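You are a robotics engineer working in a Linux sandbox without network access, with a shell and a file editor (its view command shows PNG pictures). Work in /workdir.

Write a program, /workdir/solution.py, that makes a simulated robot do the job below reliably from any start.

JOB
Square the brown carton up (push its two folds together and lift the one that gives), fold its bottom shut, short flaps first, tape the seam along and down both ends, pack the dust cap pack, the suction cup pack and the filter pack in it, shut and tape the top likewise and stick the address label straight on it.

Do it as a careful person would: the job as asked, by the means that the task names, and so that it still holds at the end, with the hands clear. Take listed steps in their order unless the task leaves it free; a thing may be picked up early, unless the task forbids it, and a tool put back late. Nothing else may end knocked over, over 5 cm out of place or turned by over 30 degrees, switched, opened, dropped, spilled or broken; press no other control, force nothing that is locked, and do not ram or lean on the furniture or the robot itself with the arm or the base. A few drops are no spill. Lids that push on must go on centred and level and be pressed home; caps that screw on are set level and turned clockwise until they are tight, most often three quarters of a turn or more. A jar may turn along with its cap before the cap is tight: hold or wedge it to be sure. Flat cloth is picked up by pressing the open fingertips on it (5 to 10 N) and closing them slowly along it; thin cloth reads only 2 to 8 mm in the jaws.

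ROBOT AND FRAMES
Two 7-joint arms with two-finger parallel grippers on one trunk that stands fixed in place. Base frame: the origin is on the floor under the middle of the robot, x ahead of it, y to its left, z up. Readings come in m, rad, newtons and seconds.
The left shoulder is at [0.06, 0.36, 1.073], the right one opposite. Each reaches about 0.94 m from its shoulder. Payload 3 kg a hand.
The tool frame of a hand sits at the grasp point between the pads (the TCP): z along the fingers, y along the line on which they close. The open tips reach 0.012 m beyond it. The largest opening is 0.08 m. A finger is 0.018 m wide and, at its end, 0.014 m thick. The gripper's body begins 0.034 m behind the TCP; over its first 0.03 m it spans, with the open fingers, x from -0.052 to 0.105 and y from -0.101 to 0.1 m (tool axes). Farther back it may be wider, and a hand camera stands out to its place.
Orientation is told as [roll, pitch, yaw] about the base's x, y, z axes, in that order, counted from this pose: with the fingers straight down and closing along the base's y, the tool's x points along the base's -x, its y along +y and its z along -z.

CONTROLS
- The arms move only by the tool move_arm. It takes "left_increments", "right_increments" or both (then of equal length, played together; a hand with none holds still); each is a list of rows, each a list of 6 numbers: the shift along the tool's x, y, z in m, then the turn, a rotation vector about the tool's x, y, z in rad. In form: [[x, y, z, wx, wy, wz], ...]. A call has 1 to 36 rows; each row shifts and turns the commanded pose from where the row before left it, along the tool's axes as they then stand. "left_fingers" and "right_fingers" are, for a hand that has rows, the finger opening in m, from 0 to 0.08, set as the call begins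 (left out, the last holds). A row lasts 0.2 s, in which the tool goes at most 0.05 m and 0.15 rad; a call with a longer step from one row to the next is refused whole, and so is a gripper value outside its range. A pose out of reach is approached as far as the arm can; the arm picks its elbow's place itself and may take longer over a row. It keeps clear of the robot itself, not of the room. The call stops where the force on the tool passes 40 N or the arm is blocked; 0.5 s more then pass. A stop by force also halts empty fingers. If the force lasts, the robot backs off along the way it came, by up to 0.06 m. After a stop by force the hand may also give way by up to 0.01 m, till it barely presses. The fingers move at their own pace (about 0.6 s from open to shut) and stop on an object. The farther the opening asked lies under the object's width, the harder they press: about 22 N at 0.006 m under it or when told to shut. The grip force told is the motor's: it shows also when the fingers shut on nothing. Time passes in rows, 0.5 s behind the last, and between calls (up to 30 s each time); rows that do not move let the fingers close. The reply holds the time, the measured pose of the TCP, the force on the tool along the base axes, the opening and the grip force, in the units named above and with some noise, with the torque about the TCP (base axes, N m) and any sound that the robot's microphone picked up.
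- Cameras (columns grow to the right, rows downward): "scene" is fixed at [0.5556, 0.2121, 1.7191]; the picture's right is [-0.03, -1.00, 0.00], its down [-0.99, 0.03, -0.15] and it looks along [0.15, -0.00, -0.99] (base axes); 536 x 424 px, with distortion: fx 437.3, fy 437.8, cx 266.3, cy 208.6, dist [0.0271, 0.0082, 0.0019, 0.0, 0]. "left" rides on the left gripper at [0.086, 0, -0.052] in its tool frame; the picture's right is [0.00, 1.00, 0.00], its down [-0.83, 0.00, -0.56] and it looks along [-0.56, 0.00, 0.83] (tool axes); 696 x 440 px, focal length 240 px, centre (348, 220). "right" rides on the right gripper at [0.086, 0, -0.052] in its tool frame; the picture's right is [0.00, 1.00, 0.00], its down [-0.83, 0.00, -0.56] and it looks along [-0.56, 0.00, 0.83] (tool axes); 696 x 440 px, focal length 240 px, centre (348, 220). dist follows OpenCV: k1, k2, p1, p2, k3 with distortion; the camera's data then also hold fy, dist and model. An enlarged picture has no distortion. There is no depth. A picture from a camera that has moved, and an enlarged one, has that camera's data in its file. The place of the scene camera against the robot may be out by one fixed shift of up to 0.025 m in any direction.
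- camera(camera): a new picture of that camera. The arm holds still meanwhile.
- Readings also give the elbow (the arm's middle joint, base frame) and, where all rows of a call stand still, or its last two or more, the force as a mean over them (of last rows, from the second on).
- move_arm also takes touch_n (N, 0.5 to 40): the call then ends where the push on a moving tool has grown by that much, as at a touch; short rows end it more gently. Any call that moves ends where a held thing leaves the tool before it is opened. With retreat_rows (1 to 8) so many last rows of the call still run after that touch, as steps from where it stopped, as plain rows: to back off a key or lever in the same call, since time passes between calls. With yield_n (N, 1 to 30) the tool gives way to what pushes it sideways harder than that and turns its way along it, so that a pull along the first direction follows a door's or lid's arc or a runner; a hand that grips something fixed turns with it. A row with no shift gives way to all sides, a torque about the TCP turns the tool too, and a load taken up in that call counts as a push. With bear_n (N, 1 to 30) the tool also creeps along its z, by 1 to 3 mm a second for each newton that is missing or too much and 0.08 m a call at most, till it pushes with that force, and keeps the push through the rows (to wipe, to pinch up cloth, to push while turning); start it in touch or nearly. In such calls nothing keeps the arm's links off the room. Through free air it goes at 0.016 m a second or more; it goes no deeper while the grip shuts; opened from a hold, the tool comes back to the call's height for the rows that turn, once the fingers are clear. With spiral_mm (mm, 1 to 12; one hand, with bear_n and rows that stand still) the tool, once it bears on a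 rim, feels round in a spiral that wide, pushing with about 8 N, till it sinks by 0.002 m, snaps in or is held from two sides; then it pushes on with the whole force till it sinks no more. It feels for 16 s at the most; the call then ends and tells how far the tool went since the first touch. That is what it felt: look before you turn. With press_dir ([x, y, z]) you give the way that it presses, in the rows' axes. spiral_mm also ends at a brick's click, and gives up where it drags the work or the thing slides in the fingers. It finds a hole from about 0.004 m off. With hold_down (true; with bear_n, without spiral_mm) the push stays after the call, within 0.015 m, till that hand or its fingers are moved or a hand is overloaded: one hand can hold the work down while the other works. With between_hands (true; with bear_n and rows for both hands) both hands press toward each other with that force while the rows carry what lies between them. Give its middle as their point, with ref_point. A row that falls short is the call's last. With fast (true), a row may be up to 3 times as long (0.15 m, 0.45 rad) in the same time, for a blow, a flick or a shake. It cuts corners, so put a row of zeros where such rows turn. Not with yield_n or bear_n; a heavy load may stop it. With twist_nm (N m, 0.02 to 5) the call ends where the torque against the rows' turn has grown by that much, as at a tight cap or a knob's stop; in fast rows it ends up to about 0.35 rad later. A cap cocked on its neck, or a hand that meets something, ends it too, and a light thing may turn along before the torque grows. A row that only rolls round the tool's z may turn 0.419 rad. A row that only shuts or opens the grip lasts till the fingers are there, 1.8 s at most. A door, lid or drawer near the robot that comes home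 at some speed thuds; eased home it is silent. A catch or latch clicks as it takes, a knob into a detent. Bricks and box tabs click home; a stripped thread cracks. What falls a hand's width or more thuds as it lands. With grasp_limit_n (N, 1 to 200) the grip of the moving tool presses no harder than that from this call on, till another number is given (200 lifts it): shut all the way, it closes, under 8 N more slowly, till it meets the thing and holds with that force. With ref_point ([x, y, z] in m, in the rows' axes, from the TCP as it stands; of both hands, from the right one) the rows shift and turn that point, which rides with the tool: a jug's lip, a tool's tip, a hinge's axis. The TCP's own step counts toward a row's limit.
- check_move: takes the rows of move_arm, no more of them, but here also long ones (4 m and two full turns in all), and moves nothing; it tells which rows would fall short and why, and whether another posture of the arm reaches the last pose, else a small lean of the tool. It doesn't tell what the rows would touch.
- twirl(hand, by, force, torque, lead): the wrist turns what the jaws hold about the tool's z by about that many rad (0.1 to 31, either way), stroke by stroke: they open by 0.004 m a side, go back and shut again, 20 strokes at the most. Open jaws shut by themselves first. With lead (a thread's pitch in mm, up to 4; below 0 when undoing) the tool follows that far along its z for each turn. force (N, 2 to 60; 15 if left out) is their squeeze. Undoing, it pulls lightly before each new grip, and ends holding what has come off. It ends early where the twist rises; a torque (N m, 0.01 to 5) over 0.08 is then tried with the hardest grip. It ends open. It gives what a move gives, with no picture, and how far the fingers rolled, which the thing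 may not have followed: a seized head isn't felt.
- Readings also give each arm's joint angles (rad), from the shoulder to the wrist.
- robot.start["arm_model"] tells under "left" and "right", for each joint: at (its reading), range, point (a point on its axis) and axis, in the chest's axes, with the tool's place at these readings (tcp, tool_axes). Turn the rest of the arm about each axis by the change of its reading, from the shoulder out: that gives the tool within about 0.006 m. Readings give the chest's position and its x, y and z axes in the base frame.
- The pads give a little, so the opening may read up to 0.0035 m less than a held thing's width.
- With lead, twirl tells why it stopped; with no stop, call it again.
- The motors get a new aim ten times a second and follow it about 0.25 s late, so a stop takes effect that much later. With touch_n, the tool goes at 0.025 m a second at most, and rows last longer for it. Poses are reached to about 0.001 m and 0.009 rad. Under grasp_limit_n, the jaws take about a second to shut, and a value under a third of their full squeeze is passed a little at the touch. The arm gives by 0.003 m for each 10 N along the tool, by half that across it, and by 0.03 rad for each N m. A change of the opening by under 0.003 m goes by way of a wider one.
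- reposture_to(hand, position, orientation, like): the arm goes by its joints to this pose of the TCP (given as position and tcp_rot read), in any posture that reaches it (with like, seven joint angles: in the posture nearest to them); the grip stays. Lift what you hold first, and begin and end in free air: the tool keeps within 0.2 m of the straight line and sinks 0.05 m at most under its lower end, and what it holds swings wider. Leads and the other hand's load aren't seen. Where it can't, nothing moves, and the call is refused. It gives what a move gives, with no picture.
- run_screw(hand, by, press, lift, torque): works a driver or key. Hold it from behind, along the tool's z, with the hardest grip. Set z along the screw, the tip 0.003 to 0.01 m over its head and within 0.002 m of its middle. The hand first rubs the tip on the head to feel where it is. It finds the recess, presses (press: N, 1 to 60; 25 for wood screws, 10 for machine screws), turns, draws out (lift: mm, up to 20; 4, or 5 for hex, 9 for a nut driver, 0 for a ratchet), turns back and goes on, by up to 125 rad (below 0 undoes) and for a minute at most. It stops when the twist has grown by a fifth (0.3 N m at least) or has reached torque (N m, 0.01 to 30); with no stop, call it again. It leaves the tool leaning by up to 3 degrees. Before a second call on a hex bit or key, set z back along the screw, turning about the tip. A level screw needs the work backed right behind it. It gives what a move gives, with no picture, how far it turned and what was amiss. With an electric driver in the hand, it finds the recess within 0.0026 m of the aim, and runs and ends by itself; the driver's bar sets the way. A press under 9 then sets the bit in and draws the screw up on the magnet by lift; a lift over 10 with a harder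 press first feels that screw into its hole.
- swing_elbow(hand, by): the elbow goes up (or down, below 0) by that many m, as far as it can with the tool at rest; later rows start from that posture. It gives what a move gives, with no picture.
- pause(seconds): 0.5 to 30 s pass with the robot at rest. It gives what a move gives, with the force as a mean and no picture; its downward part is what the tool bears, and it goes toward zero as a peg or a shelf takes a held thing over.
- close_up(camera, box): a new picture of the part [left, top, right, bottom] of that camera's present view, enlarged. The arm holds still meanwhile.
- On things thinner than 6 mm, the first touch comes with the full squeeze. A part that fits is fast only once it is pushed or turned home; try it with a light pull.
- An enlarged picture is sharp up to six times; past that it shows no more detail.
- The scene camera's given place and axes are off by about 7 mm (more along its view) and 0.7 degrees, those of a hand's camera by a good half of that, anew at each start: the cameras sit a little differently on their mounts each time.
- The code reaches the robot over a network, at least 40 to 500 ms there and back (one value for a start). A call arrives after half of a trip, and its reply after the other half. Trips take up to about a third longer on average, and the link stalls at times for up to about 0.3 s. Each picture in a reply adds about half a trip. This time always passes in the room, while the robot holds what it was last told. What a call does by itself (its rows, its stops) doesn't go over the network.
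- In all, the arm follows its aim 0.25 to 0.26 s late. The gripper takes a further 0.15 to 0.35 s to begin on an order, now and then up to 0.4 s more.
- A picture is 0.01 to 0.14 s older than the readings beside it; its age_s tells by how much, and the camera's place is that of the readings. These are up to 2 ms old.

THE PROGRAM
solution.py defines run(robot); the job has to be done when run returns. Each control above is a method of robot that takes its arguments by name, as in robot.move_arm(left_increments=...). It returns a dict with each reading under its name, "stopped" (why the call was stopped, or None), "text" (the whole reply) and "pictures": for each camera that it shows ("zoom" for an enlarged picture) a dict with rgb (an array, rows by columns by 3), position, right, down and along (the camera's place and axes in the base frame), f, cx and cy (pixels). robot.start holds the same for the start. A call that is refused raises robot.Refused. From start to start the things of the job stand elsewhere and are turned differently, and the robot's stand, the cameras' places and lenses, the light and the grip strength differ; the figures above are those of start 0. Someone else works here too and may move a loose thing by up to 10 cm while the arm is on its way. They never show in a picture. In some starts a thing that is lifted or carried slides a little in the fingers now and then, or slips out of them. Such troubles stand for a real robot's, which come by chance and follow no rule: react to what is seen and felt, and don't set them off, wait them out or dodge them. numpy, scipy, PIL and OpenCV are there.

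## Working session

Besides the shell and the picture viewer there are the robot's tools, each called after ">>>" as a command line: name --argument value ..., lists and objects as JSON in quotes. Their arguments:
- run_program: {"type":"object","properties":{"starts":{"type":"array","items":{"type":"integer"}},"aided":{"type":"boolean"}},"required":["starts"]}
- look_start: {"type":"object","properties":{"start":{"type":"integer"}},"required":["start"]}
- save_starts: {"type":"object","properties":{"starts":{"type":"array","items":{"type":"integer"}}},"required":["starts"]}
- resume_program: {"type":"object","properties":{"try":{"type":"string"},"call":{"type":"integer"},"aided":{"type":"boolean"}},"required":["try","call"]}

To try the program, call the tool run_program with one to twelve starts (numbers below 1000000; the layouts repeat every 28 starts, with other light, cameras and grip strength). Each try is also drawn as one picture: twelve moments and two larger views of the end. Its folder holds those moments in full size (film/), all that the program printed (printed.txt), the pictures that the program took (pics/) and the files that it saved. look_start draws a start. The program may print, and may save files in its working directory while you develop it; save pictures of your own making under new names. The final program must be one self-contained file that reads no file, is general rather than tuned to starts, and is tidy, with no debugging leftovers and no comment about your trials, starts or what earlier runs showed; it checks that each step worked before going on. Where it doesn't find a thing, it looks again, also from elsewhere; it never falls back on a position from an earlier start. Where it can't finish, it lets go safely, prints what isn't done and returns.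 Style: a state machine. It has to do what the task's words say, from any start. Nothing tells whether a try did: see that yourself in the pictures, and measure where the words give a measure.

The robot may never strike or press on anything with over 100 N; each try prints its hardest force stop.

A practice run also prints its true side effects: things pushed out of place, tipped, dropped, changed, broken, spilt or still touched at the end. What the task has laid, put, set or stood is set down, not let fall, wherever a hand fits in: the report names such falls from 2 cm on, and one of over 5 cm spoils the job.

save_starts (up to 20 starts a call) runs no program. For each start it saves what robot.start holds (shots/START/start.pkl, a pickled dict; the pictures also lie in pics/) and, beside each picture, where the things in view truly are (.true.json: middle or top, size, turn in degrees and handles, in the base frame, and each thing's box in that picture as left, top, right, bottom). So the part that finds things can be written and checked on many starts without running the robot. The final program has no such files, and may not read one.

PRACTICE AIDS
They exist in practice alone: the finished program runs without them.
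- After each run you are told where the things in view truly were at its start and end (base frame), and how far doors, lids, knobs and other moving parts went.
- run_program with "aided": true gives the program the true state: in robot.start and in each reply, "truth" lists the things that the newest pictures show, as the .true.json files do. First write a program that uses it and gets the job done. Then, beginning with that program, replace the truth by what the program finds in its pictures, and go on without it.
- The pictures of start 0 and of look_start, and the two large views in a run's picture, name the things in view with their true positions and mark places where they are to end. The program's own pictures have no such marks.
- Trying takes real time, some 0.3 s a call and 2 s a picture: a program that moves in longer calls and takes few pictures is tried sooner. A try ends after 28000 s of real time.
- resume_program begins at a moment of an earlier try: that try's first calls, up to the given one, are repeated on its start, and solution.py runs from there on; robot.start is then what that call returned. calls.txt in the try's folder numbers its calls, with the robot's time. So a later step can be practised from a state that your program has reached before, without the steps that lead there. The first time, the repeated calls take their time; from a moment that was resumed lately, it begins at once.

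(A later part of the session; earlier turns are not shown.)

```bash
cd /workdir; cat src/c0_moves.py
```

```text
# ---------------------------------------------------------------- handling the carton

ASKEW = 25
COVERED = 46  # From this angle on, a long flap presses risen short flaps down instead of jamming on them.

TIP = vec(0, 0, 0.012)
UPPER_EDGE, LOWER_EDGE = vec(-0.009, 0, 0.012), vec(0.009, 0, 0.012)
INNER_EDGE = vec(0, 0.04, 0.0115)
ROLLER = vec(-0.1786, -0.032, 0.004)
GUN_HOLD = Hold(turn=-12)

# Joint angles in which the arms leave each other room while the left one tapes and the right one holds the seam.
POSTURE = {'left': (-0.2, 0.8, 0.7, 1.4, -0.5, 0.9, -0.4), 'right': (0.35, 0.9, 0.3, 1.0, 0.65, 1.0, -1.52)}
WRIST_TURNED_OVER = (-0.2, 0.6, 0.6, 1.7, -2.55, 0.3, 0.6)


def sliding_way(first, last, fixtures, packs):
    """Places on a way from the first to the last, bowed so that it keeps clear of other things."""
    def way(bow):
        return [Block(first.middle + s * (last.middle - first.middle) + sin(180 * s) * bow,
                      first.yaw + s * (last.yaw - first.yaw), first.size) for s in np.linspace(0, 1, 9)]

    def room(way, block):
        return np.clip(min(block.gap_to(place) for place in way[1:-1]), -0.01, 0.01)

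    ways = [way(0 * X)] + [way(size * heading(angle)) for size in (0.015, 0.03) for angle in range(90, 271, 45)]
    return max(ways, key=lambda way: sum(5 * room(way, block) for block in fixtures) + sum(room(way, pack) for pack in packs))


def gun_grasp(gun, up=0.0, hold=GUN_HOLD, along=-0.037):
    return hold.placed(gun.handle(along, up), np.zeros(3), down(wrap(gun.yaw, -25, 180)))


def label_grasp(label, back=0.0, up=0.0):
    R = axes(label.along * cos(30) - Z * sin(30), -label.across)
    return placed(level(label.at(-0.015 - back), TABLE + LABEL[2] + 0.002 + up), vec(0, 0, 0.031), R)


def on_long_flap(hand, carton, angle, reach=0.055, gap=0.0, slant=43):
    """A fingertip on the outside of that hand's long flap, folded in by the angle, this far from its crease."""
    outward = SIDE[hand] * carton.across
    flap, normal = Z * cos(angle) - outward * sin(angle), outward * cos(angle) + Z * sin(angle)
    R = side_axes(hand, rot(Z, -ASKEW if hand == 'right' else 0) @ carton.across, -Z, slant)
    gap += CARD / 2 + (0.009 * abs(normal @ R[:, 0]) if reach < FLAP else 0)
    point = carton.at(0.038, SIDE[hand] * SHORT / 2, LONG_CREASE) + reach * flap + gap * normal
    return placed(point, TIP + vec(0, -0.014 * np.sign(R[:, 1] @ carton.along), 0), R)


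def folding_right_flap(carton, first, last):
    """The right hand's way between these angles of its long flap. Halfway it leans well back, to leave the left hand room."""
    marks = (29, COVERED, 62)
    return [on_long_flap('right', carton, a, np.interp(a, marks, (FLAP, 0.068, 0.06)), 0, np.interp(a, marks, (50, 35, 43)))
            for a in sweep(first, last, 3)]


def spoke(flat, angle):
    """The direction from the flat carton's lower crease to its left fold, once that is lifted by the angle."""
    return Z * sin(angle) - flat.along * cos(angle)


def both(pose_of, values):
    """The ways of both hands through pose_of(hand, value)."""
    return {hand: [pose_of(hand, value) for value in values] for hand in HANDS}


def sweep(first, last, step):
    return np.linspace(first, last, max(1, math.ceil(abs(last - first) / step)) + 1)[1:]


class Handling(Sight):

    def over_table(self, hand, p, R, height):
        """The pose at this height and well in from the table's edge: things are not carried over the floor."""
        return within_reach(hand, vec(max(p[0], self.table.near + 0.14), p[1], height), R)

    def drag(self, way):
        """Slides the flat carton through these places under the left hand's fingertips."""
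        def pose(flat, up):
            creep = np.clip(0.8 * (flat.yaw - way[0].yaw), -20, 20)
            return placed(flat.at(0.025, 0, 0.0045 + up), TIP, down(flat.yaw + 90 + creep))

        self.go('left', pose(way[0], 0.1), pose(way[0], 0.015), fingers=0.08)
        self.shift('left', -0.025 * Z, step=0.002, touch_n=3)
        self.shift('left', 0 * Z, hold=5, bear_n=8, press=-Z)
        up = self.pose('left')[0][2] - pose(way[0], 0)[0][2]
        self.go('left', *[pose(flat, up) for flat in way[1:]], step=0.007, turn=0.03, bear_n=8, press=-Z)
        self.shift('left', 0.03 * Z, step=0.01)

    def lifter(self, flat, point, tilt):
        """The left hand with the inside of its left fingertip at this point of the carton's left fold."""
        return placed(point, INNER_EDGE, rot(flat.across, -tilt) @ down(flat.yaw + 90))

    def push_open(self, flat):
        """Pushes the folds together and lifts the left one, until its long wall stands nearly upright."""
        def stop(out, up):
            return level(flat.at(FLAT[0] / 2 + out), TABLE + up), rot(flat.across, 48) @ down(flat.yaw)

        def lifter(up):
            return self.lifter(flat, level(flat.at(-FLAT[0] / 2 - 0.012), TABLE + up), 10)

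        def lift(first, last):
            start = self.point('left', INNER_EDGE) - LONG * spoke(flat, first)
            push = self.force('left') @ spoke(flat, first)
            require(first < 20 or push > 1, 'the fold slipped off the finger')
            inward = np.clip(0.0006 * (np.interp(last, [16, 28, 80], [20, 9, 7]) - push), -0.004, 0.004)
            self.go('left', *[self.lifter(flat, start + (LONG - inward * (a - first) / (last - first)) * spoke(flat, a),
                                          np.interp(a, [0, 30, 50, 75], [10, 20, 20, 6]))
                              for a in sweep(first, last, min(2, (last - first) / 3))])

        self.move({'left': [lifter(0.1), lifter(0.012)], 'right': [stop(0.025, 0.15), stop(0.025, 0.025)]},
                  fingers={'left': 0.08, 'right': 0.04})
        for hand, up in (('left', 0.001), ('right', 0.003)):
            self.shift(hand, -0.018 * Z, step=0.001, touch_n=2)
            self.shift(hand, up * Z)
        self.shift_both(lambda h: (0.026 if h == 'left' else -0.011) * flat.along, step=0.003)
        angles = (0, 1, 3, 6, 9, 12, 15, 19, 24, 30, 38, 46, 54, 62, 69, 75)
        for first, last in zip(angles, angles[1:]):
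            try:
                lift(first, last)
            except Trouble:
                self.shift('left', 0 * Z, hold=4, bear_n=6, press=-spoke(flat, last))
                lift(min(last - 1, math.degrees(math.asin((self.point('left', INNER_EDGE)[2] - TABLE - 0.006) / LONG))), last)
        self.shift('left', 0 * Z, hold=5, bear_n=8, press=-spoke(flat, 85))
        self.go('right', *[(self.pose('right')[0] + out * flat.along + up * Z, None) for out, up in ((0.025, 0.005), (0.1, 0.12))])

    def bend_walls(self, flat, farthest):
        """Bends the opened carton well past square and keeps it there, so that it springs back to square.

        The left fingertip rides on the upper left edge; the right hand props the upper right one."""
        def arc(first, last, share=1.0):
            start = self.point('left', INNER_EDGE)
            return [start + LONG * (spoke(flat, a) - spoke(flat, first)) * vec(share, share, 1) for a in sweep(first, last, 1.5)]

        def lifter(points):
            return [self.lifter(flat, point, 6) for point in points]

        def prop(point):
            return placed(point + (SHORT + 0.003) * flat.along, vec(-0.009, 0, 0), side_axes('right', -flat.along, -Z, 42))

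        def bear(first, last, newtons):
            self.go('left', *lifter(arc(first, last)), hold=3, bear_n=newtons, press=-spoke(flat, (first + last) / 2))

        def angle():
            return 90 + math.degrees(math.acos(min(1, (self.point('left', INNER_EDGE)[2] - TABLE - 0.002) / LONG)))

        self.go('right', (level(flat.at(0.42), 1.0), side_axes('right', -flat.along, -Z, 60)))
        for first in (82, 92, 102):
            bear(first, first + 10, 6)
        way = arc(angle(), farthest, 0.8)
        self.go('right', prop(way[-1] + 0.04 * flat.along), prop(way[-1]), step=0.02)
        self.go('left', *lifter(way))
        self.call('pause', seconds=30)
        way = arc(angle(), 122)
        self.move({'left': lifter(way), 'right': [prop(point) for point in way]})
        bear(angle(), 110, 4)
        bear(angle(), 91, 4)
        self.shift('left', 0.012 * Z, step=0.001)
        self.shift('left', 0.08 * Z)

    def carry(self, carton, goal, tip, grip=(0.0, 0.0)):
        """Squeezes the long walls between both hands and sets the carton down at the goal.

        On the way it is tipped away from the robot by `tip` degrees. `grip` is where it is held: along, up."""
        lean = -55 if tip else -10

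        def grasp(hand, spread, lean=lean, rise=0.0):
            toward = -Z * cos(lean) - carton.along * sin(lean)
            point = carton.at(grip[0], SIDE[hand] * (SHORT / 2 + CARD / 2 + spread), grip[1] + rise)
            return placed(point, UPPER_EDGE, side_axes(hand, carton.across, toward, 42))

        self.move({h: [grasp(h, 0.06, lean / 2, 0.14), grasp(h, 0.035, rise=0.04), grasp(h, 0.018)] for h in HANDS}, fingers=0.04)
        self.move(both(grasp, [0.003]), step=0.003)
        squeeze = dict(bear_n=7, between_hands=True)
        self.shift_both(lambda h: 0 * Z, hold=10, **squeeze)
        held = {hand: self.pose(hand) for hand in HANDS}
        width = (self.point('left', UPPER_EDGE) - self.point('right', UPPER_EDGE)) @ carton.across
        require(abs(width - SHORT) < 0.02, 'the carton is not between the hands')

        def carried(hand, state):
            middle, yaw, angle = state
            turn = rot(Z, yaw - carton.yaw) @ rot(carton.across, angle)
            return middle + turn @ (held[hand][0] - carton.middle), turn @ held[hand][1]

        high = TABLE + 0.18 if tip else carton.middle[2] + 0.015
        way = [(level(carton.middle, high), carton.yaw, 0)]
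        way += [(level(carton.middle + s * (goal.middle - carton.middle), high),
                 carton.yaw + s * (goal.yaw - carton.yaw), tip * s) for s in sweep(0, 1, 1 / 15)]
        self.move(both(carried, way + [(goal.at(up=0.008), goal.yaw, tip)]), step=0.015, **squeeze)
        for up in (0.003, 0.001, -0.001, -0.003, -0.005, -0.007):
            self.move(both(carried, [(goal.at(up=up), goal.yaw, tip)]), step=0.001, hold=3, **squeeze)
            if self.force('left')[2] + self.force('right')[2] > 2:
                break
        self.shift_both(lambda h: SIDE[h] * 0.012 * goal.across, step=0.003)
        self.shift_both(lambda h: SIDE[h] * 0.03 * goal.across + 0.09 * Z)

    def fold_short_flaps(self, carton):
        """Each hand bends one short flap in well past level, so that it springs back less."""
        def pose(hand, angle, reach=0.04, gap=0.0):
            outward, lean = SIDE[hand] * carton.along, np.interp(angle, [20, 90], [0, 15])
            R = axes(-Z * cos(lean) - outward * sin(lean), SIDE[hand] * carton.across)
            flap, normal = Z * cos(angle) - outward * sin(angle), outward * cos(angle) + Z * sin(angle)
            gap += CARD / 2 + 0.007 * abs(sin(angle - 90 + lean))
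            point = carton.at(SIDE[hand] * LONG / 2, 0, SHORT_CREASE) + reach * flap + gap * normal
            return placed(point, vec(0, -0.047 * np.sign(R[:, 1] @ outward), 0.012), R)

        self.move({h: [(level(self.pose(h)[0], carton.middle[2] + 0.19), None), pose(h, 0, 0.14, 0.014), pose(h, 0, 0.045, 0.014)]
                   for h in HANDS}, fingers=0.08)
        self.move(both(pose, sweep(-5, 124, 5)))
        self.call('pause', seconds=6)
        self.move(both(pose, sweep(124, 55, 8)))
        self.shift_both(lambda h: 0.09 * Z)

    def take_seam_posture(self, carton):
        """Brings the right hand above its long flap, in the posture that leaves the left arm room."""
        above = within_reach('right', *on_long_flap('right', carton, 0, 0.15, 0.025))
        rising = within_reach('right', level(self.pose('right')[0], above[0][2]), self.pose('right')[1])
        self.move({'left': [(carton.at(0.03, 0.2, 0.19), None)], 'right': [(None, None), rising, above]},
                  fingers={'left': 0.08, 'right': 0.002}, slack=0.03)
        self.take_posture('right', above, POSTURE['right'])

    def cover_short_flaps(self, carton):
        """The left hand keeps the short flaps down until the right long flap covers them.

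        That flap is first led by its edge, pressing down, so that the light carton does not slide."""
        def on_edge(angle, gap=0.0):
            return on_long_flap('right', carton, angle, FLAP, gap, 50)

        def holding(up):
            return placed(carton.at(0, 0.052, SHORT_CREASE + CARD / 2 + up), UPPER_EDGE, side_axes('left', carton.across, -Z, 102))

        self.take_seam_posture(carton)
        self.go('right', within_reach('right', *on_long_flap('right', carton, 0, 0.11, 0.025)), on_edge(0, 0.02))
        self.go('left', holding(0.13), holding(0.045), fingers=0.08)
        self.go('left', holding(-0.002), step=0.004)
        self.go('right', on_edge(0, -0.005), step=0.003)
        self.shift('right', 0 * Z, hold=5, bear_n=10, press=-Z)
        angle = 3
        while angle < 29 and (offset := self.pose('right')[0] - on_edge(angle)[0])[2] > -0.006:
            first, angle = angle, angle + 13
            self.go('right', *[(on_edge(a)[0] + offset, None) for a in sweep(first, angle, 2)],
                    bear_n=10, press=-Z * cos(angle) - carton.across * sin(angle))
        self.go('right', *folding_right_flap(carton, angle, COVERED))
        self.go('left', holding(0.125), step=0.015)

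    def shut_right_flap(self, carton, left_angle):
        """The left hand waits behind its own flap, which stands at that angle, while the right one folds on."""
        self.go('left', on_long_flap('left', carton, left_angle, 0.115, 0.035), on_long_flap('left', carton, left_angle, gap=0.015),
                fingers=0.03)
        require(not self.go('right', *folding_right_flap(carton, COVERED, 84), touch_n=20), 'the long flap is jammed')
        self.go('right', *folding_right_flap(carton, 84, 90))
        self.shift('right', 0 * Z, hold=6, bear_n=12, press=-Z, hold_down=True)
        require(self.force('right')[2] > 3, 'the finger has slipped off the long flap')

    def shut_left_flap(self, carton, left_angle):
        """The right hand ends on the seam and keeps both flaps shut."""
        self.go('left', *[on_long_flap('left', carton, a) for a in sweep(left_angle - 5, 92, 4)], hold=2)
        self.shift('left', 0 * Z, hold=6, bear_n=15, press=-Z, hold_down=True)
        to_seam = (carton.middle - self.point('right', LOWER_EDGE)) @ carton.across
        self.shift('right', to_seam * carton.across, step=0.003, hold=2, bear_n=5, press=-Z, fingers=0.05)
        self.shift('right', 0 * Z, hold=8, bear_n=13, press=-Z, hold_down=True)
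        self.shift('left', 0.02 * Z, step=0.004)
        self.shift('left', 0.1 * Z + 0.12 * carton.across)

    def open_left_flap(self, carton):
        """Bends the left long flap outward to make room for a hand; the right hand steadies the carton."""
        def hook(angle, reach=0.055, gap=0.0):
            flap, normal = Z * cos(angle) + carton.across * sin(angle), Z * sin(angle) - carton.across * cos(angle)
            point = carton.at(0.015, SHORT / 2, LONG_CREASE) + reach * flap + (CARD / 2 + gap) * normal
            return placed(point, LOWER_EDGE, side_axes('left', carton.across, -Z, 70))

        def pinch(up):
            return carton.at(-0.045, -SHORT / 2, LONG_CREASE + FLAP + up), down(carton.yaw)

        self.move({'left': [hook(0, 0.13, 0.018), hook(0, 0.055, 0.018)], 'right': [pinch(0.05), pinch(-0.012)]}, fingers=0.03)
        self.grip('right', 0.0)
        self.shift('right', 0 * Z, hold=5, bear_n=6, press=-Z, hold_down=True)
        self.go('left', *[hook(a) for a in sweep(-10, 85, 5)])
        self.call('pause', seconds=5)
        self.go('left', *[hook(a) for a in sweep(85, 35, 10)], hook(35, 0.1, 0.04))
        self.grip('right', 0.03, 3)
        self.shift_both(lambda h: 0.08 * Z + (h == 'left') * 0.12 * carton.across)

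    def lower_into(self, carton, along, roll, height):
        """Sets the held pack down in the carton, with the hand rolled toward the far end and its camera over the open flap."""
        R = rot(carton.across, -roll) @ rot(carton.along, 10) @ axes(-Z, carton.across)
        end = level(carton.at(along, 0.001 + 0.004 * roll / 35), height)
        lead = 0.01 * roll / 35 * carton.along
        way = [(level(end + lead, 0.97), R), (level(end + lead, 0.85), R), (level(end, 0.835), R)]
        self.go('left', self.over_table('left', *self.pose('left'), 1.0), (level(end, 1.02), R))
        self.go('left', way[0])
        self.go('left', *way[1:], step=0.008)
        self.go('left', (end, R), step=0.002, touch_n=3)
        self.grip('left', self.gap('left') + 0.01, 4)
        self.go('left', *way[::-1], step=0.015)
```

```bash
cd /workdir; cat src/c1_tools.py
```

```text
# ---------------------------------------------------------------- handling the tape gun and the label

TAIL, LABEL_SIDE = 0.046, -0.028
TIPPED_ASIDE = 0.08
GUN_OUTLINE = [(-0.19, -0.044), (-0.19, -0.01), (0.117, -0.012), (0.117, 0.012),
               *[(-0.0715 + 0.056 * cos(a), 0.028 + 0.056 * sin(a)) for a in range(0, 360, 45)]]
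GUN_IN_HAND = np.array([GUN_HOLD.point(vec(x, y, z)) for x, y in GUN_OUTLINE for z in (-0.025, 0.033)])


def drawn_near(gun):
    """The gun, shifted as far as it takes for the left hand to reach its grasp."""
    return Gun(gun.middle + within_reach('left', *gun_grasp(gun))[0] - gun_grasp(gun)[0], gun.yaw)


def hemmed_in(gun, carton):
    """Whether the carton is in the way of a hand on the gun's handle."""
    poses = [(gun.handle(along), down(wrap(gun.yaw, -25, 180))) for along in (-0.06, -0.135)]
    return min(carton.hull.distance(hand_points(pose, 0.06)) for pose in poses) < 0.015


def rolling(pose, gun, across, angle, rise=0.0):
    """The hand's way when it rolls the gun about a line on the table, this far across from its middle."""
    (p, R), pivot = pose, level(gun.at(0, across), TABLE)
    turns = [(rot(gun.along, a), rise * a / angle) for a in sweep(0, angle, 5)]
    return [(pivot + turn @ (p - pivot) + up * Z, turn @ R) for turn, up in turns]


def rocking(gun, table):
    """The places through which a gun on its reel rolls until its handle's end is just above the table.

    It starts from its nose, or from where its handle rests on the table's edge."""
    back = (gun.at(REEL[0])[0] - table.near) / max(gun.along[0], 0.01)
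    resting = math.degrees(math.atan2(REEL_RADIUS, back) + math.asin(0.0175 / math.hypot(REEL_RADIUS, back)))
    first = gun.lie.pitch if gun.lie.pitch < 0 else max(ON_REEL.pitch, resting)
    return [Gun(gun.at(0.0012 * (first - pitch)), gun.yaw, on_reel(pitch)) for pitch in (first, *sweep(first, ON_REEL.pitch - 4, 10))]


def low_over(place, R):
    """The left hand with these axes, holding the gun just above the place: from there it cannot fall far."""
    gun = GUN_IN_HAND @ R.T
    lowest = np.vstack([gun, hand_points((0 * Z, R), HANDLE_WIDTH)])[:, 2].min()
    return within_reach('left', level(place.middle - gun.mean(axis=0), TABLE + 0.04 - lowest), R)


def beside(carton, height):
    """The left hand with the upright gun beside the carton: its roller is this high, and it leans away from the table's edge."""
    return GUN_HOLD.placed(level(carton.at(0.23, 0.24), height), ROLLER, rot(carton.across, 14) @ axes(-carton.across, Z))


class Sticking(Handling):

    def find_gun(self, guess, lies=()):
        """The gun, lying like the guess or in whichever of these ways fits best."""
        def look(gun):
            above = within_reach('left', *gun_grasp(gun, 0.225 if lies else 0.15))
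            self.travel({'left': (level(above[0], max(above[0][2], 1.0)), above[1])}, fingers=0.08)
            self.take_posture('left', above, POSTURE['left'])
            return [self.view('left')]

        return self.track('tape gun', guess, look, lambda views, near, spans: gun_in(views, near, spans, lies), 0.36, ['left'])

    def search_gun(self):
        """Looks for a gun that has fallen, and so may lie any way round, on edge or upturned."""
        middle = Gun((self.table.near + 0.19, self.table.left - 0.42), 0)
        seen = self.overview(OVERVIEWS[0], ['left']) + self.overview(OVERVIEWS[2], ['left'])
        found = self.search('tape gun', lambda views: gun_in(views, middle, (0.2, 0.3, 180), LIES), 0.28, ['left'], seen)
        return self.find_gun(found, LIES)

    def holds_gun(self):
        return 0.012 < self.gap('left') < 0.036

    def gun_hold(self):
        """How the gun lies in the left hand now."""
        hold = handle_in(self.view('left'), self.pose('left'))
        require(hold and self.holds_gun(), 'the tape gun is not in the hand')
        return hold

    def grip_gun(self, pose, opening=0.042, shut_to=0.0):
        self.go('left', within_reach('left', pose[0] + 0.045 * Z, pose[1]), fingers=opening)
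        require(not self.go('left', pose, step=0.005, touch_n=8, slack=0.01), 'something is in the way of the fingers')
        self.grip('left', shut_to, 8)
        require(self.holds_gun(), 'the fingers have missed the handle')

    def grip_gun_from_above(self, pose, shut_to=0.0):
        self.travel({'left': (level(pose[0], max(pose[0][2] + 0.05, TABLE + 0.2)), pose[1])})
        self.grip_gun(pose, 0.06, shut_to)

    def leave_gun(self, expected):
        """Lets go of the gun; returns how it lies then."""
        self.grip('left', 0.06, 4)
        p, R = self.pose('left')
        self.go('left', within_reach('left', p - 0.07 * R[:, 2], R), step=0.015, slack=0.03)
        return self.find_gun(expected, LIES)

    def draw_gun_from(self, gun, carton):
        """Draws a gun that lies too near the carton to be gripped away from it, with the fingertips on its reel."""
        reel = level(gun.middle, TABLE) + gun.axes @ lying((*REEL, ON_PLATE.height), gun.lie)
        p, R = placed(reel + 0.085 * Z, TIP, side_axes('left', carton.across, -Z, 62))
        self.travel({'left': (p + 0.1 * (Z + carton.across), R)}, fingers=0.012)
        self.go('left', (p, R), step=0.01, touch_n=8)
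        self.shift('left', -0.07 * Z, step=0.003, touch_n=2)
        self.shift('left', 0 * Z, hold=4, bear_n=9, press=-Z)
        self.shift('left', 0.11 * Y, step=0.005, bear_n=9, press=-Z, slack=0.02)
        self.shift('left', 0.05 * Z, step=0.01, slack=0.02)
        return self.find_gun(Gun(gun.middle + 0.09 * Y, gun.yaw), LIES)

    def slide_gun(self, gun, goal):
        """Slides the gun over the table by its handle and turns it as far as one stroke does.

        If it stands on edge, it is brought beside the goal and tipped on to its plate there."""
        side, turn = round(sin(gun.lie.roll)), np.clip(wrap(goal.yaw - gun.yaw), -90, 90)
        *way, gun = rocking(gun, self.table) if side < 0 else [gun]
        shift = goal.at(0, -side * TIPPED_ASIDE / 2) - gun.middle
        way += [Gun(gun.middle + share * shift, gun.yaw + share * turn, gun.lie) for share in np.linspace(0, 1, 7)]
        first, last = wrap(gun.yaw, -25 - turn / 2, 180), way[-1]
        grasps = max(([(place.handle(along), down(first + place.yaw - gun.yaw)) for place in way]
                      for along in ((-0.128,) if side else (-0.065, -0.107, -0.135))),
                     key=lambda poses: min(0.01, *(reach_left('left', pose) for pose in poses)))
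        self.grip_gun_from_above(grasps[0])
        self.go('left', *[within_reach('left', *pose) for pose in grasps[1:-1]], grasps[-1], step=0.01, turn=0.05, slack=0.02)
        if side and abs(turn) < 90:
            self.go('left', *rolling(self.pose('left'), last, side * ON_PLATE.height, -side * 40, 0.008), step=0.01, slack=0.02)
            last = Gun(last.at(0, side * TIPPED_ASIDE), last.yaw)
        return self.leave_gun(last)

    def turn_gun_over(self, gun):
        """Raises the gun by the end of its handle, and lays it down again half a turn round.

        The grip is light, so that the gun swivels between the pads until it hangs."""
        length, yaw = NOSE + 0.133, wrap(gun.yaw, 65, 180)

        def pose(angle, spin, up=0.0):
            point = gun.handle(NOSE - length * cos(angle), (length + up) * sin(angle))
            return within_reach('left', point, rot(gun.across, -0.28 * angle) @ down(yaw - spin))

        self.grip_gun_from_above(pose(0, 0), HANDLE_WIDTH - 0.0035)
        self.go('left', *[pose(angle, 0) for angle in sweep(0, 90, 10)], step=0.015, slack=0.03)
        self.go('left', *[pose(90, spin) for spin in (60, 120, 180)], turn=0.1, hold=3, slack=0.03)
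        self.shift('left', -0.05 * Z, step=0.002, touch_n=3)
        up = self.pose('left')[0][2] - pose(90, 180)[0][2] + 0.002
        self.go('left', *[pose(angle, 180, up) for angle in sweep(95, 5, 5)], step=0.012, slack=0.03)
        self.shift('left', -0.04 * Z, step=0.002, touch_n=6)
        return self.leave_gun(Gun(gun.at(0, -2 * (gun.middle - gun.handle(0)) @ gun.across), gun.yaw))

    def raise_gun(self, gun, carton):
        """Brings the gun upright beside the carton. It is never lifted level: so its weight would twist it in the fingers."""
        p, R = gun_grasp(gun)
        rolled = rolling((p, R), gun, -0.062, 35)
        self.go('left', *rolled, (rolled[-1][0] + 0.03 * Z, None), step=0.01)
        ready = beside(carton, carton.middle[2] + 0.08)
        turns = [rot(heading(gun.yaw + axis), 38) @ R for axis in (0, -50, -100, -140)]
        self.go('left', *[low_over(gun, turn) for turn in turns + turning('left', turns[-1], ready[1])], ready, turn=0.1, slack=0.03)
        self.raise_elbow('left')

    def put_gun_down(self, place):
        """Lays the gun down as near to the place as the arm reaches; returns where that is."""
        place, (p, R) = drawn_near(place), self.pose('left')
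        way = [low_over(place, turn) for turn in turning('left', R, gun_grasp(place)[1])]
        self.go('left', (level(way[0][0], p[2]), way[0][1]), *way, turn=0.1, slack=0.03)
        require(self.holds_gun(), 'the tape gun is not in the hand')
        hold = handle_in(self.view('left'), self.pose('left')) or GUN_HOLD
        self.go('left', within_reach('left', *gun_grasp(place, 0.025, hold)), slack=0.015)
        self.shift('left', -0.04 * Z, step=0.002, touch_n=6)
        self.grip('left', 0.042, 4)
        self.go('left', within_reach('left', *gun_grasp(place, 0.15, hold)), step=0.02, slack=0.03)
        return place

    def lay_tape(self, carton, hold):
        """Runs the gun up the near wall, along the seam and down the far wall, and cuts the tape there.

        `hold` tells how the gun lies in the left hand. The right hand starts on the seam. The push and the
        gun's lean are kept such that the gun is levered as little as can be in the fingers."""
        ahead, top, roller = carton.along, LONG_CREASE + CARD / 2, hold.point(ROLLER)
        on_walls = np.clip(0.21 * self.reply['left_grip_force'], 4.8, 6)

        def gun(along, up, lean, across=0.0):
            return hold.placed(carton.at(along, across, top + up), ROLLER, rot(carton.across, lean) @ axes(-carton.across, Z))

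        def where():
            offset = self.point('left', roller) - carton.at(up=top)
            return offset @ ahead, offset[2]

        def roll(along, up, lean, normal, rows=0, most=7.5, **options):
            """Rolls on while pressing on a face; `normal` is 0 for the top and -90 or 90 for the walls."""
            toward = -Z * cos(normal) - ahead * sin(normal)
            push = min(most, np.interp(normal, [-90, -45, 0, 45, 90], [on_walls, 6, 7.5, 5.5, on_walls - 0.8]))
            if np.linalg.norm(self.force('left')) < 2:  # A wrist that feels next to nothing counts the push from here on.
                push += (self.force('left') - weight) @ toward
            elif self.gap('left') > snug + 0.0007:  # The gun prises the fingers apart: its weight now counts as part of the push.
                push -= weight @ toward
            self.go('left', gun(along, up, lean), step=0.004, turn=0.04, hold=rows, press=toward, bear_n=max(1.0, float(push)),
                    slack=0.015, **options)

        def round_edge(first, leans, done):
            """Rolls round an edge in short steps, each along the face on which the roller is felt to bear; returns the last lean."""
            normal, farthest, lean = first, first, leans[0]
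            for _ in range(24):
                (along, up), lag = where(), np.interp(farthest - first, [15, 45, 80], leans) - lean
                lag = min(lag, 0.8 * self.joint_room('left', 7)[1] - 3)
                stride, lean = 0.0035 * (lag < 14), lean + min(lag, 14)
                roll(along + stride * cos(normal), up - stride * sin(normal), lean, normal, 3)
                felt = (self.force('left') - weight) @ np.column_stack([ahead, Z])
                normal = math.degrees(math.atan2(*felt)) + 10 if np.linalg.norm(felt) > 2 else normal + 25
                normal = float(np.clip(normal, first, first + 90))
                farthest = max(farthest, normal)
                if normal > first + 80 and done(*where()):
                    break
            return lean

        def move_right_hand_aside():
            self.shift('right', 0.025 * Z, step=0.005)
            self.shift('right', -0.065 * carton.across, step=0.02)
            self.shift('right', -0.021 * Z, step=0.004)
            self.shift('right', 0 * Z, hold=8, bear_n=14, press=-Z, hold_down=True)

        def cut():
            self.heard = ''
            for lean in (62, 48, 42, 37, 32, 27):
                roll(where()[0], -TAIL, lean, 90, 3, most=4)
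                if 'snap' in self.heard:
                    return

        def leave():
            along, up = where()
            along += np.sign(along) * 0.025
            self.go('left', (self.point('left', 0 * Z) + np.sign(along) * 0.025 * ahead, None), step=0.005, slack=0.05)
            up, lean = up if along > 0.14 else 0.06, np.clip(210 * along, -25, 30)
            self.go('left', gun(along, up, lean), gun(max(along, 0), up, lean, 0.14), beside(carton, TABLE + 0.06), step=0.025, slack=0.03)

        self.go('left', gun(0, 0.05, -10, 0.18), gun(-0.15, 0.04, -25), gun(-0.145, -TAIL, -42), turn=0.1, hold=5)
        weight, snug = self.force('left'), self.gap('left')
        try:
            self.go('left', gun(-0.13, -TAIL, -42), step=0.003)
            roll(-0.128, -TAIL, -42, -90, 14)
            near = where()[0]
            require(abs(near + 0.126) < 0.02, 'the roller does not meet the near wall')
            roll(near, -0.005, -42, -90)
            round_edge(-90, (-42, -35, -10), lambda along, up: along > near + 0.018)
            roll(max(near + 0.03, where()[0]), where()[1], -8, 0, 4, hold_down=True)
            move_right_hand_aside()
            for along, lean in ((-0.03, 8), (0.04, 22), (0.075, 38), (near + 0.228, 50)):
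                roll(along, where()[1], lean, 0)
            lean = round_edge(0, (50, 76, 76), lambda along, up: up < -0.008)
            roll(where()[0], -TAIL, lean, 90)
            cut()
        finally:
            leave()
        self.shift('right', 0.02 * Z, step=0.005)
        self.shift('right', 0.12 * Z - 0.1 * carton.across - 0.1 * X)

    def find_label(self, guess):
        def look(label):
            pose = label_grasp(label, 0.04, 0.06)
            self.travel({'right': pose}, fingers=0.056)
            if self.joint_room('right', 6)[0] < 7:
                self.go('right', high('right', *pose), slack=0.1)
                self.take_posture('right', high('right', *pose), WRIST_TURNED_OVER)
                self.go('right', within_reach('right', *pose), slack=0.03)
            return [self.view('right')]

        return self.track('label', guess, look, label_in, 0.3, ['right'])

    def take_label(self, label):
        """Pinches the end that stands out from the feeder and peels the label off."""
        self.go('right', label_grasp(label, 0.04), fingers=0.056, slack=0.003)
        self.go('right', label_grasp(label), step=0.008, slack=0.003)
        self.grip('right', 0.0, 7)
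        self.go('right', *[label_grasp(label, *place) for place in ((0.03, 0.005), (0.06, 0.035), (0.09, 0.085))], step=0.005)

    def label_hold(self, carton):
        """How the label lies in the right hand, seen from above by the left one; None if it is not there."""
        self.travel({'right': (carton.at(-0.074, LABEL_SIDE, 0.172), axes(carton.along * cos(30) - Z * sin(30), -carton.across))})
        self.travel({'left': (carton.at(0.07, LABEL_SIDE, 0.25), down(carton.yaw - 180))}, fingers=0.08)
        hold, contrast = hold_in(self.view('left'), self.pose('right'), HELD_LABEL_EDGES, (0.016, 0.016, 24))
        self.shift('left', 0.1 * carton.across)
        return hold if contrast > 0.22 else None

    def lay_label(self, carton, hold):
        """Sets the label's free end on the carton, lowers the rest, and lets go while the left hand holds that end down."""
        top = LONG_CREASE + CARD / 2

        def lowered(angle, pitch, up=0.0):
            point = carton.at(0.057 - 0.072 * cos(angle), LABEL_SIDE, top + 0.002 + 0.072 * sin(angle) + up)
            return hold.placed(point, vec(0, 0, 0.043), axes(carton.along * cos(pitch) - Z * sin(pitch), -carton.across))

        def finger(up, along=0.034, across=0.0):
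            R = side_axes('left', rot(Z, -70) @ carton.across, -Z, 59)
            return placed(carton.at(along, LABEL_SIDE + across, top + up), LOWER_EDGE, R)

        self.travel({'left': finger(0.06, 0.08, 0.06)}, fingers=0.002)
        self.go('right', lowered(42, 30, 0.03))
        self.go('right', *[lowered(*at) for at in ((42, 30), (35, 33), (25, 40), (12, 47))], step=0.005)
        self.go('left', finger(0.025, 0.05), finger(0.005), step=0.015)
        self.shift('left', 0 * Z, hold=8, bear_n=10, press=-Z, hold_down=True)
        self.grip('right', 0.012, 3)
        self.shift('right', -0.03 * self.pose('right')[1][:, 2], step=0.003)
        self.shift('right', 0.05 * Z - 0.1 * carton.along - 0.1 * carton.across)
        self.shift('left', 0.03 * Z, step=0.006)

    def press_label(self, label):
        """Presses the label on with both fingertips, from its far end to its near one."""
        for along in (0.038, 0.0, -0.038):
            p, R = placed(level(label.at(along), TABLE + label.size[2]), TIP, down(label.yaw - 180))
            self.go('left', (level(self.pose('left')[0], p[2] + 0.035), None), (p + 0.035 * Z, R), (p + 0.005 * Z, R), step=0.015, fingers=0.022)
            self.shift('left', 0 * Z, hold=8, bear_n=10, press=-Z)
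        self.shift('left', 0.03 * Z, step=0.006)
```

```bash
cd /workdir; cat src/e0_job.py
```

```text
# ---------------------------------------------------------------- the job

WORK_YAW = 32
STEPS = ('square the carton', 'shut and tape the bottom', 'pack the three packs', 'shut and tape the top', 'stick the label on')

# The stances while the bottom or the top is being shut, and the angle at which the left long flap then starts.
End = namedtuple('End', 'open ajar shut taped left_angle')
BOTTOM = End(UPENDED, UPENDED_AJAR, UPENDED_SHUT, UPENDED_TAPED, 0)
TOP = End(UPRIGHT_WIDE, UPRIGHT_AJAR, UPRIGHT_SHUT, UPRIGHT_TAPED, -48)

# The state in which to go on after a setback, where it is not the same again.
AFTER_SETBACK = {'square_carton': 'check_square', 'check_square': 'align_carton', 'fold_right': 'fold_short',
                 'fold_left': 'shut_again', 'tape': 'check_tape', 'return_gun': 'check_tape', 'tidy_gun': 'take_label_off',
                 'take_label_off': 'stick_label', 'stick_label': 'check_label'}


class Job(Packing):
    """A state machine: each state is a method that does one step, checks it and returns the name of the next."""

    def __init__(self, robot):
        super().__init__(robot)
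        self.done, self.spot, self.end, self.tapings = [], None, BOTTOM, Counter()
        self.gun_home, self.gun_in_hand, self.gun_fell, self.gun_lies = None, False, False, None

    def run(self):
        state, visits, setbacks = 'survey', Counter(), Counter()
        while state:
            try:
                visits[state] += 1
                require(visits[state] < (30 if state in ('align_carton', 'clear_packs', 'pack') else 10), 'it gets no further')
                state = getattr(self, state)()
            except Trouble as trouble:
                print(f'{state}: {trouble}')
                setbacks[state] += 1
                going_on = setbacks[state] < 5
                recovered = self.recover(['left'] if going_on and state == 'fetch_gun' else HANDS)
                state = AFTER_SETBACK.get(state, state) if going_on and recovered else None
        if set(STEPS) - set(self.done):
            print('Not done:', ', '.join(step for step in STEPS if step not in self.done))

    def recover(self, hands):
        """Puts down what is held, lifts these hands clear and looks for what was lost; tells whether the job can go on."""
        for attempt in range(6):
            try:
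                self.let_go(hands)
                if self.carried:
                    self.find_lost_pack(self.carried[0])
                if self.gun_fell and attempt < 3:
                    self.right_fallen_gun()
                return True
            except Trouble as trouble:
                print(f'recovering: {trouble}')
        return False

    def let_go(self, hands):
        if self.gun_in_hand:
            self.call('pause', seconds=1)
            self.gun_fell = not self.holds_gun()
            if not self.gun_fell:
                self.shift('left', max(0.02, 1.02 - self.point('left', ROLLER)[2]) * Z, step=0.02, slack=0.05)
                self.gun = self.put_gun_down(self.gun_home)
            self.gun_in_hand = False
        if self.carried and self.holds_pack():
            self.set_down(self.packs[self.carried[0]])
        for hand in hands:
            p, R = self.pose(hand)
            if p[2] < ABOVE_ALL - 0.01:
                back = p - 0.025 * R[:, 2]
                self.go(hand, within_reach(hand, back, R), within_reach(hand, back + 0.02 * Z, R), step=0.005, slack=0.03,
                        fingers=min(0.08, self.gap(hand) + 0.012))
        for hand in sorted(hands, key=lambda hand: -self.pose(hand)[0][2]):
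            self.ease(hand)

    def find_lost_pack(self, name):
        if self.carton and self.packs_in_carton(name):
            self.packed[name] = self.packs.pop(name)
        else:
            self.packs[name] = self.search_pack(name, shapes(name))
        self.carried = None

    def right_fallen_gun(self):
        """Lays the gun so that it can be taken up again. If it is not on the table any more, the job goes on without it."""
        self.gun_fell = False
        self.gun = self.search_gun()
        self.gun_fell = True
        for _ in range(3):
            if hemmed_in(self.gun, self.carton):
                self.gun = self.draw_gun_from(self.gun, self.carton)
        self.slide_gun_to(drawn_near(self.gun_home))
        self.gun_fell = False

    # ------------------------------------------------------------ parts of several states

    def bring(self, spot, yaw):
        """Looks for the carton and sets it on the spot, if it is not there."""
        for _ in range(3):
            self.carton = self.find_carton(self.carton)
            goal = Carton(spot, yaw, self.carton.stance)
            if apart(self.carton, goal) < 0.02 and abs(self.carton.yaw - yaw) < 5:
                return
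            low = self.carton.middle[2] < TABLE + 0.1
            self.carry(self.carton, goal, 0, (-0.03, 0.038 if low else 0))
            self.carton = goal
        raise Trouble('the carton does not stay on its spot')

    def slide_gun_to(self, goal):
        """Brings the gun to the goal, lying on its plate. An upturned one is turned over where the wrist has room for that."""
        for _ in range(8):
            lie = self.gun.lie
            aim = Gun(self.spot + vec(0.05, 0.36, 0), wrap(65, self.gun.yaw, 180)) if lie is UPTURNED else goal
            if lie in ON_EDGE or apart(self.gun, aim) > 0.02 or abs(wrap(self.gun.yaw - aim.yaw)) > 10:
                self.gun = self.slide_gun(self.gun, aim)
            elif lie is UPTURNED:
                self.gun = self.turn_gun_over(self.gun)
            else:
                return
        raise Trouble('the tape gun does not stay in its place')

    def tip(self, stance, grip=(0, 0)):
        goal = Carton(self.spot, 0, stance)
        self.carry(self.carton, goal, 90, grip)
        self.carton = goal

    def label_place(self):
        return Block(self.carton.at(-0.007, LABEL_SIDE), self.carton.yaw, (*LABEL[:2], UPRIGHT_SHUT.size[2] + 0.001))

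    def packs_in_carton(self, name):
        """Whether the pack's colour shows on the carton's floor."""
        self.travel({'left': (level(self.carton.at(0, 0.12), 1.07), side_axes('left', self.carton.across, -Z, 90))}, fingers=0.08)
        view = self.view('left')
        floor = grid((0, 0, 0), (0.09, 0.05, 0), (0.004, 0.004, 1)) @ self.carton.axes.T + self.carton.middle
        colours = sample(view.colour, view.pixels(floor))
        return np.mean(likeness(name, colours) * (colours[:, 0] > 4)) > 0.01

    # ------------------------------------------------------------ states

    def survey(self):
        self.overview(OVERVIEWS[0])
        for hand in HANDS:
            self.calibrate(hand)
        views = self.overview(OVERVIEWS[0])
        self.find_table(views)
        near, right, left = self.table
        self.spot = vec(near + 0.095, 0.19 - 0.8 * max(0, near - 0.53), 0)
        middle = vec(near + 0.22, (right + left) / 2, 0)
        self.flat = self.search('flat carton', lambda views: flat_in(views, Block(middle - 0.07 * X - 0.1 * Y, -90, FLAT), (0.15, 0.24, 60)),
                                0.14, seen=views)
        self.gun = self.search('tape gun', lambda views: gun_in(views[:1], Gun(middle + 0.25 * Y, 0), (0.18, 0.27, 60)),
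                               0.35, seen=views)
        self.label = self.search('label', lambda views: label_in(views[1:], Block(middle - 0.35 * Y, 0, LABEL), (0.18, 0.27, 56)),
                                 0.3, seen=views)
        views = views[1:] + self.overview(OVERVIEWS[1])
        self.packs = {name: self.search_pack(name, [size], views) for name, size in PACKS.items()}
        return 'align_carton'

    def align_carton(self):
        """Slides the flat carton to where both hands reach its folds; packs on that way are moved first."""
        self.carton = None
        goal = Block(self.spot + vec(0.005, 0.1, 0), -90, FLAT)
        way = sliding_way(self.flat, goal, self.fixtures(), self.packs.values())
        blocking = [name for name, pack in self.packs.items() if min(place.gap_to(pack) for place in way[1:]) < 0.005]
        if blocking and self.improve(blocking, True):
            return 'align_carton'
        self.withdraw('right')
        self.flat = self.find_flat(self.flat)
        if apart(self.flat, goal) < 0.012 and abs(self.flat.yaw - goal.yaw) < 4:
            return 'clear_packs'
        if apart(self.flat, way[0]) < 0.012:
            self.drag(sliding_way(self.flat, goal, self.fixtures(), self.packs.values()))
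            self.flat = self.find_flat(goal)
        return 'align_carton'

    def clear_packs(self):
        waiting = [name for name, pack in self.packs.items() if self.in_the_way(pack)]
        if waiting:
            require(self.improve(waiting, True), f'the {waiting[0]} cannot be moved out of the way')
            return 'clear_packs'
        self.withdraw('right')
        before, self.flat = self.flat, self.find_flat(self.flat)
        return 'square_carton' if apart(before, self.flat) < 0.01 else 'align_carton'

    def square_carton(self):
        self.push_open(self.flat)
        self.bend_walls(self.flat, 132)
        return 'check_square'

    def check_square(self):
        self.carton = self.find_carton(Carton(self.flat.at(0.095), self.flat.yaw + 90, TUBE))
        require(abs(self.carton.skew) < 12, 'the carton does not stay square')
        self.done.append(STEPS[0])
        return 'upend_carton'

    def upend_carton(self):
        self.tip(UPENDED)
        return 'fold_short'

    def fold_short(self):
        self.carton = self.carton.as_in(self.end.open)
        self.bring(self.spot, WORK_YAW)
        self.fold_short_flaps(self.carton)
        self.cover_short_flaps(self.carton)
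        return 'fold_right'

    def fold_right(self):
        self.shut_right_flap(self.carton, self.end.left_angle)
        return 'fold_left'

    def fold_left(self):
        self.carton = self.carton.as_in(self.end.shut)
        self.shut_left_flap(self.carton, self.end.left_angle)
        return 'fetch_gun'

    def shut_again(self):
        """Sets the right hand to long flaps that have sprung up part of the way; if they are upright, all is folded anew."""
        self.carton = self.find_carton(self.carton, stances=self.end[:4])
        if self.carton.stance is self.end.open:
            return 'fold_short'
        self.bring(self.spot, WORK_YAW)
        self.take_seam_posture(self.carton)
        self.go('right', *[within_reach('right', *on_long_flap('right', self.carton, 30, reach, 0.02, 50)) for reach in (0.13, FLAP)],
                *folding_right_flap(self.carton, 29, COVERED))
        return 'fold_right'

    def fetch_gun(self):
        """Brings the gun upright beside the carton, while the right hand keeps the seam shut."""
        self.shift('right', 0 * Z, hold=3, bear_n=13, press=-Z, hold_down=True)
        self.carton = self.find_carton(self.carton, ['left'])
        before, self.gun = self.gun, self.find_gun(self.gun)
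        if self.gun_home is None or apart(before, self.gun) > 0.03:
            self.gun_home = self.gun
        if apart(self.gun, drawn_near(self.gun)) > 0.006:
            self.gun = self.slide_gun(self.gun, drawn_near(self.gun))
        self.grip_gun(gun_grasp(self.gun))
        self.gun_in_hand = True
        self.raise_gun(self.gun, self.carton)
        hold = self.gun_hold()
        turned, slid = abs(hold.angle - GUN_HOLD.angle), np.linalg.norm(hold.slide)
        require(turned < 9 and slid < 0.012, 'the tape gun has slipped in the fingers')
        self.gun_lies = GUN_HOLD if turned < 1.5 and slid < 0.003 else hold
        return 'tape'

    def tape(self):
        self.tapings[self.end] += 1
        self.lay_tape(self.carton, self.gun_lies)
        return 'return_gun'

    def return_gun(self):
        self.gun = self.put_gun_down(self.gun_home)
        self.gun_in_hand = False
        return 'check_tape'

    def check_tape(self):
        self.carton = self.find_carton(self.carton, stances=self.end[:4])
        missing = self.missing_tape(self.carton)
        if missing and self.tapings[self.end] < 3:
            return 'shut_again'
        self.carton = self.carton.as_in(self.end.taped)
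        if missing:
            print(f'No tape shows on the {missing}')
        else:
            self.done.append(STEPS[1] if self.end is BOTTOM else STEPS[3])
        return 'turn_on_end' if self.end is BOTTOM else 'tidy_gun'

    def tidy_gun(self):
        """Slides the gun back to where it lay at first, if it could not be laid down there."""
        self.gun = self.find_gun(self.gun)
        self.slide_gun_to(self.gun_home)
        return 'take_label_off'

    def turn_on_end(self):
        self.bring(self.spot, 0)
        self.tip(ON_END)
        return 'turn_upright'

    def turn_upright(self):
        self.carton = self.find_carton(self.carton)
        self.tip(UPRIGHT, (-0.036, 0))
        self.end = TOP
        return 'make_room'

    def make_room(self):
        self.bring(self.spot, WORK_YAW)
        self.open_left_flap(self.carton)
        self.carton = self.carton.as_in(UPRIGHT_WIDE)
        return 'pack'

    def pack(self):
        if not self.packs:
            self.done.append(STEPS[2])
            return 'fold_short'
        self.carton = self.find_carton(self.carton)
        name = next(iter(self.packs))
        grasp = self.packing_grasp(name, self.packs[name])
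        if grasp is None:
            require(self.improve([name], False), f'the {name} cannot be reached')
        elif self.hover(name, 'left', grasp.aimed(self.packs[name])):
            self.lift(name, grasp)
            _, along, roll = PLACES[name]
            below = self.packed['suction cup pack'].size[2] if name == 'filter pack' else 0
            self.lower_into(self.carton, along, roll, TABLE + 0.009 + below + self.packs[name].size[2] + 0.0003 * roll)
            require(self.packs_in_carton(name), f'the {name} does not show in the carton')
            self.packed[name], self.carried = self.packs.pop(name), None
        return 'pack'

    def take_label_off(self):
        hand = np.vstack([hand_points(label_grasp(self.label, back), 0.056) for back in (0, 0.04)])
        spots = [self.spot + shift * Y for shift in np.arange(0, 0.1, 0.02)]
        self.bring(max(spots, key=lambda spot: min(0.025, Carton(spot, WORK_YAW, UPRIGHT_SHUT).hull.distance(hand))), WORK_YAW)
        self.withdraw('left')
        self.label = self.find_label(self.label)
        self.take_label(self.label)
        return 'stick_label'

    def stick_label(self):
        self.grip('right', 0.0)
        hold = self.label_hold(self.carton)
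        if hold is None:
            return 'take_label_off'
        self.lay_label(self.carton, hold)
        return 'check_label'

    def check_label(self):
        self.carton = self.find_carton(self.carton)
        label, contrast = label_in(self.look_at(self.carton), self.label_place(), (0.06, 0.04, 24), WHITER)
        if contrast < 0.22:
            return 'stick_label'
        self.withdraw('right')
        self.press_label(label)
        self.carton = self.find_carton(self.carton)
        label, contrast = label_in(self.look_at(self.carton), label, (0.02, 0.02, 8), WHITER)
        require(contrast > 0.25, 'the label has come off')
        if abs(label.yaw - self.carton.yaw) < 5:
            self.done.append(STEPS[4])
        return 'finish'

    def finish(self):
        self.withdraw(*HANDS)
        return None


def run(robot):
    Job(robot).run()
```

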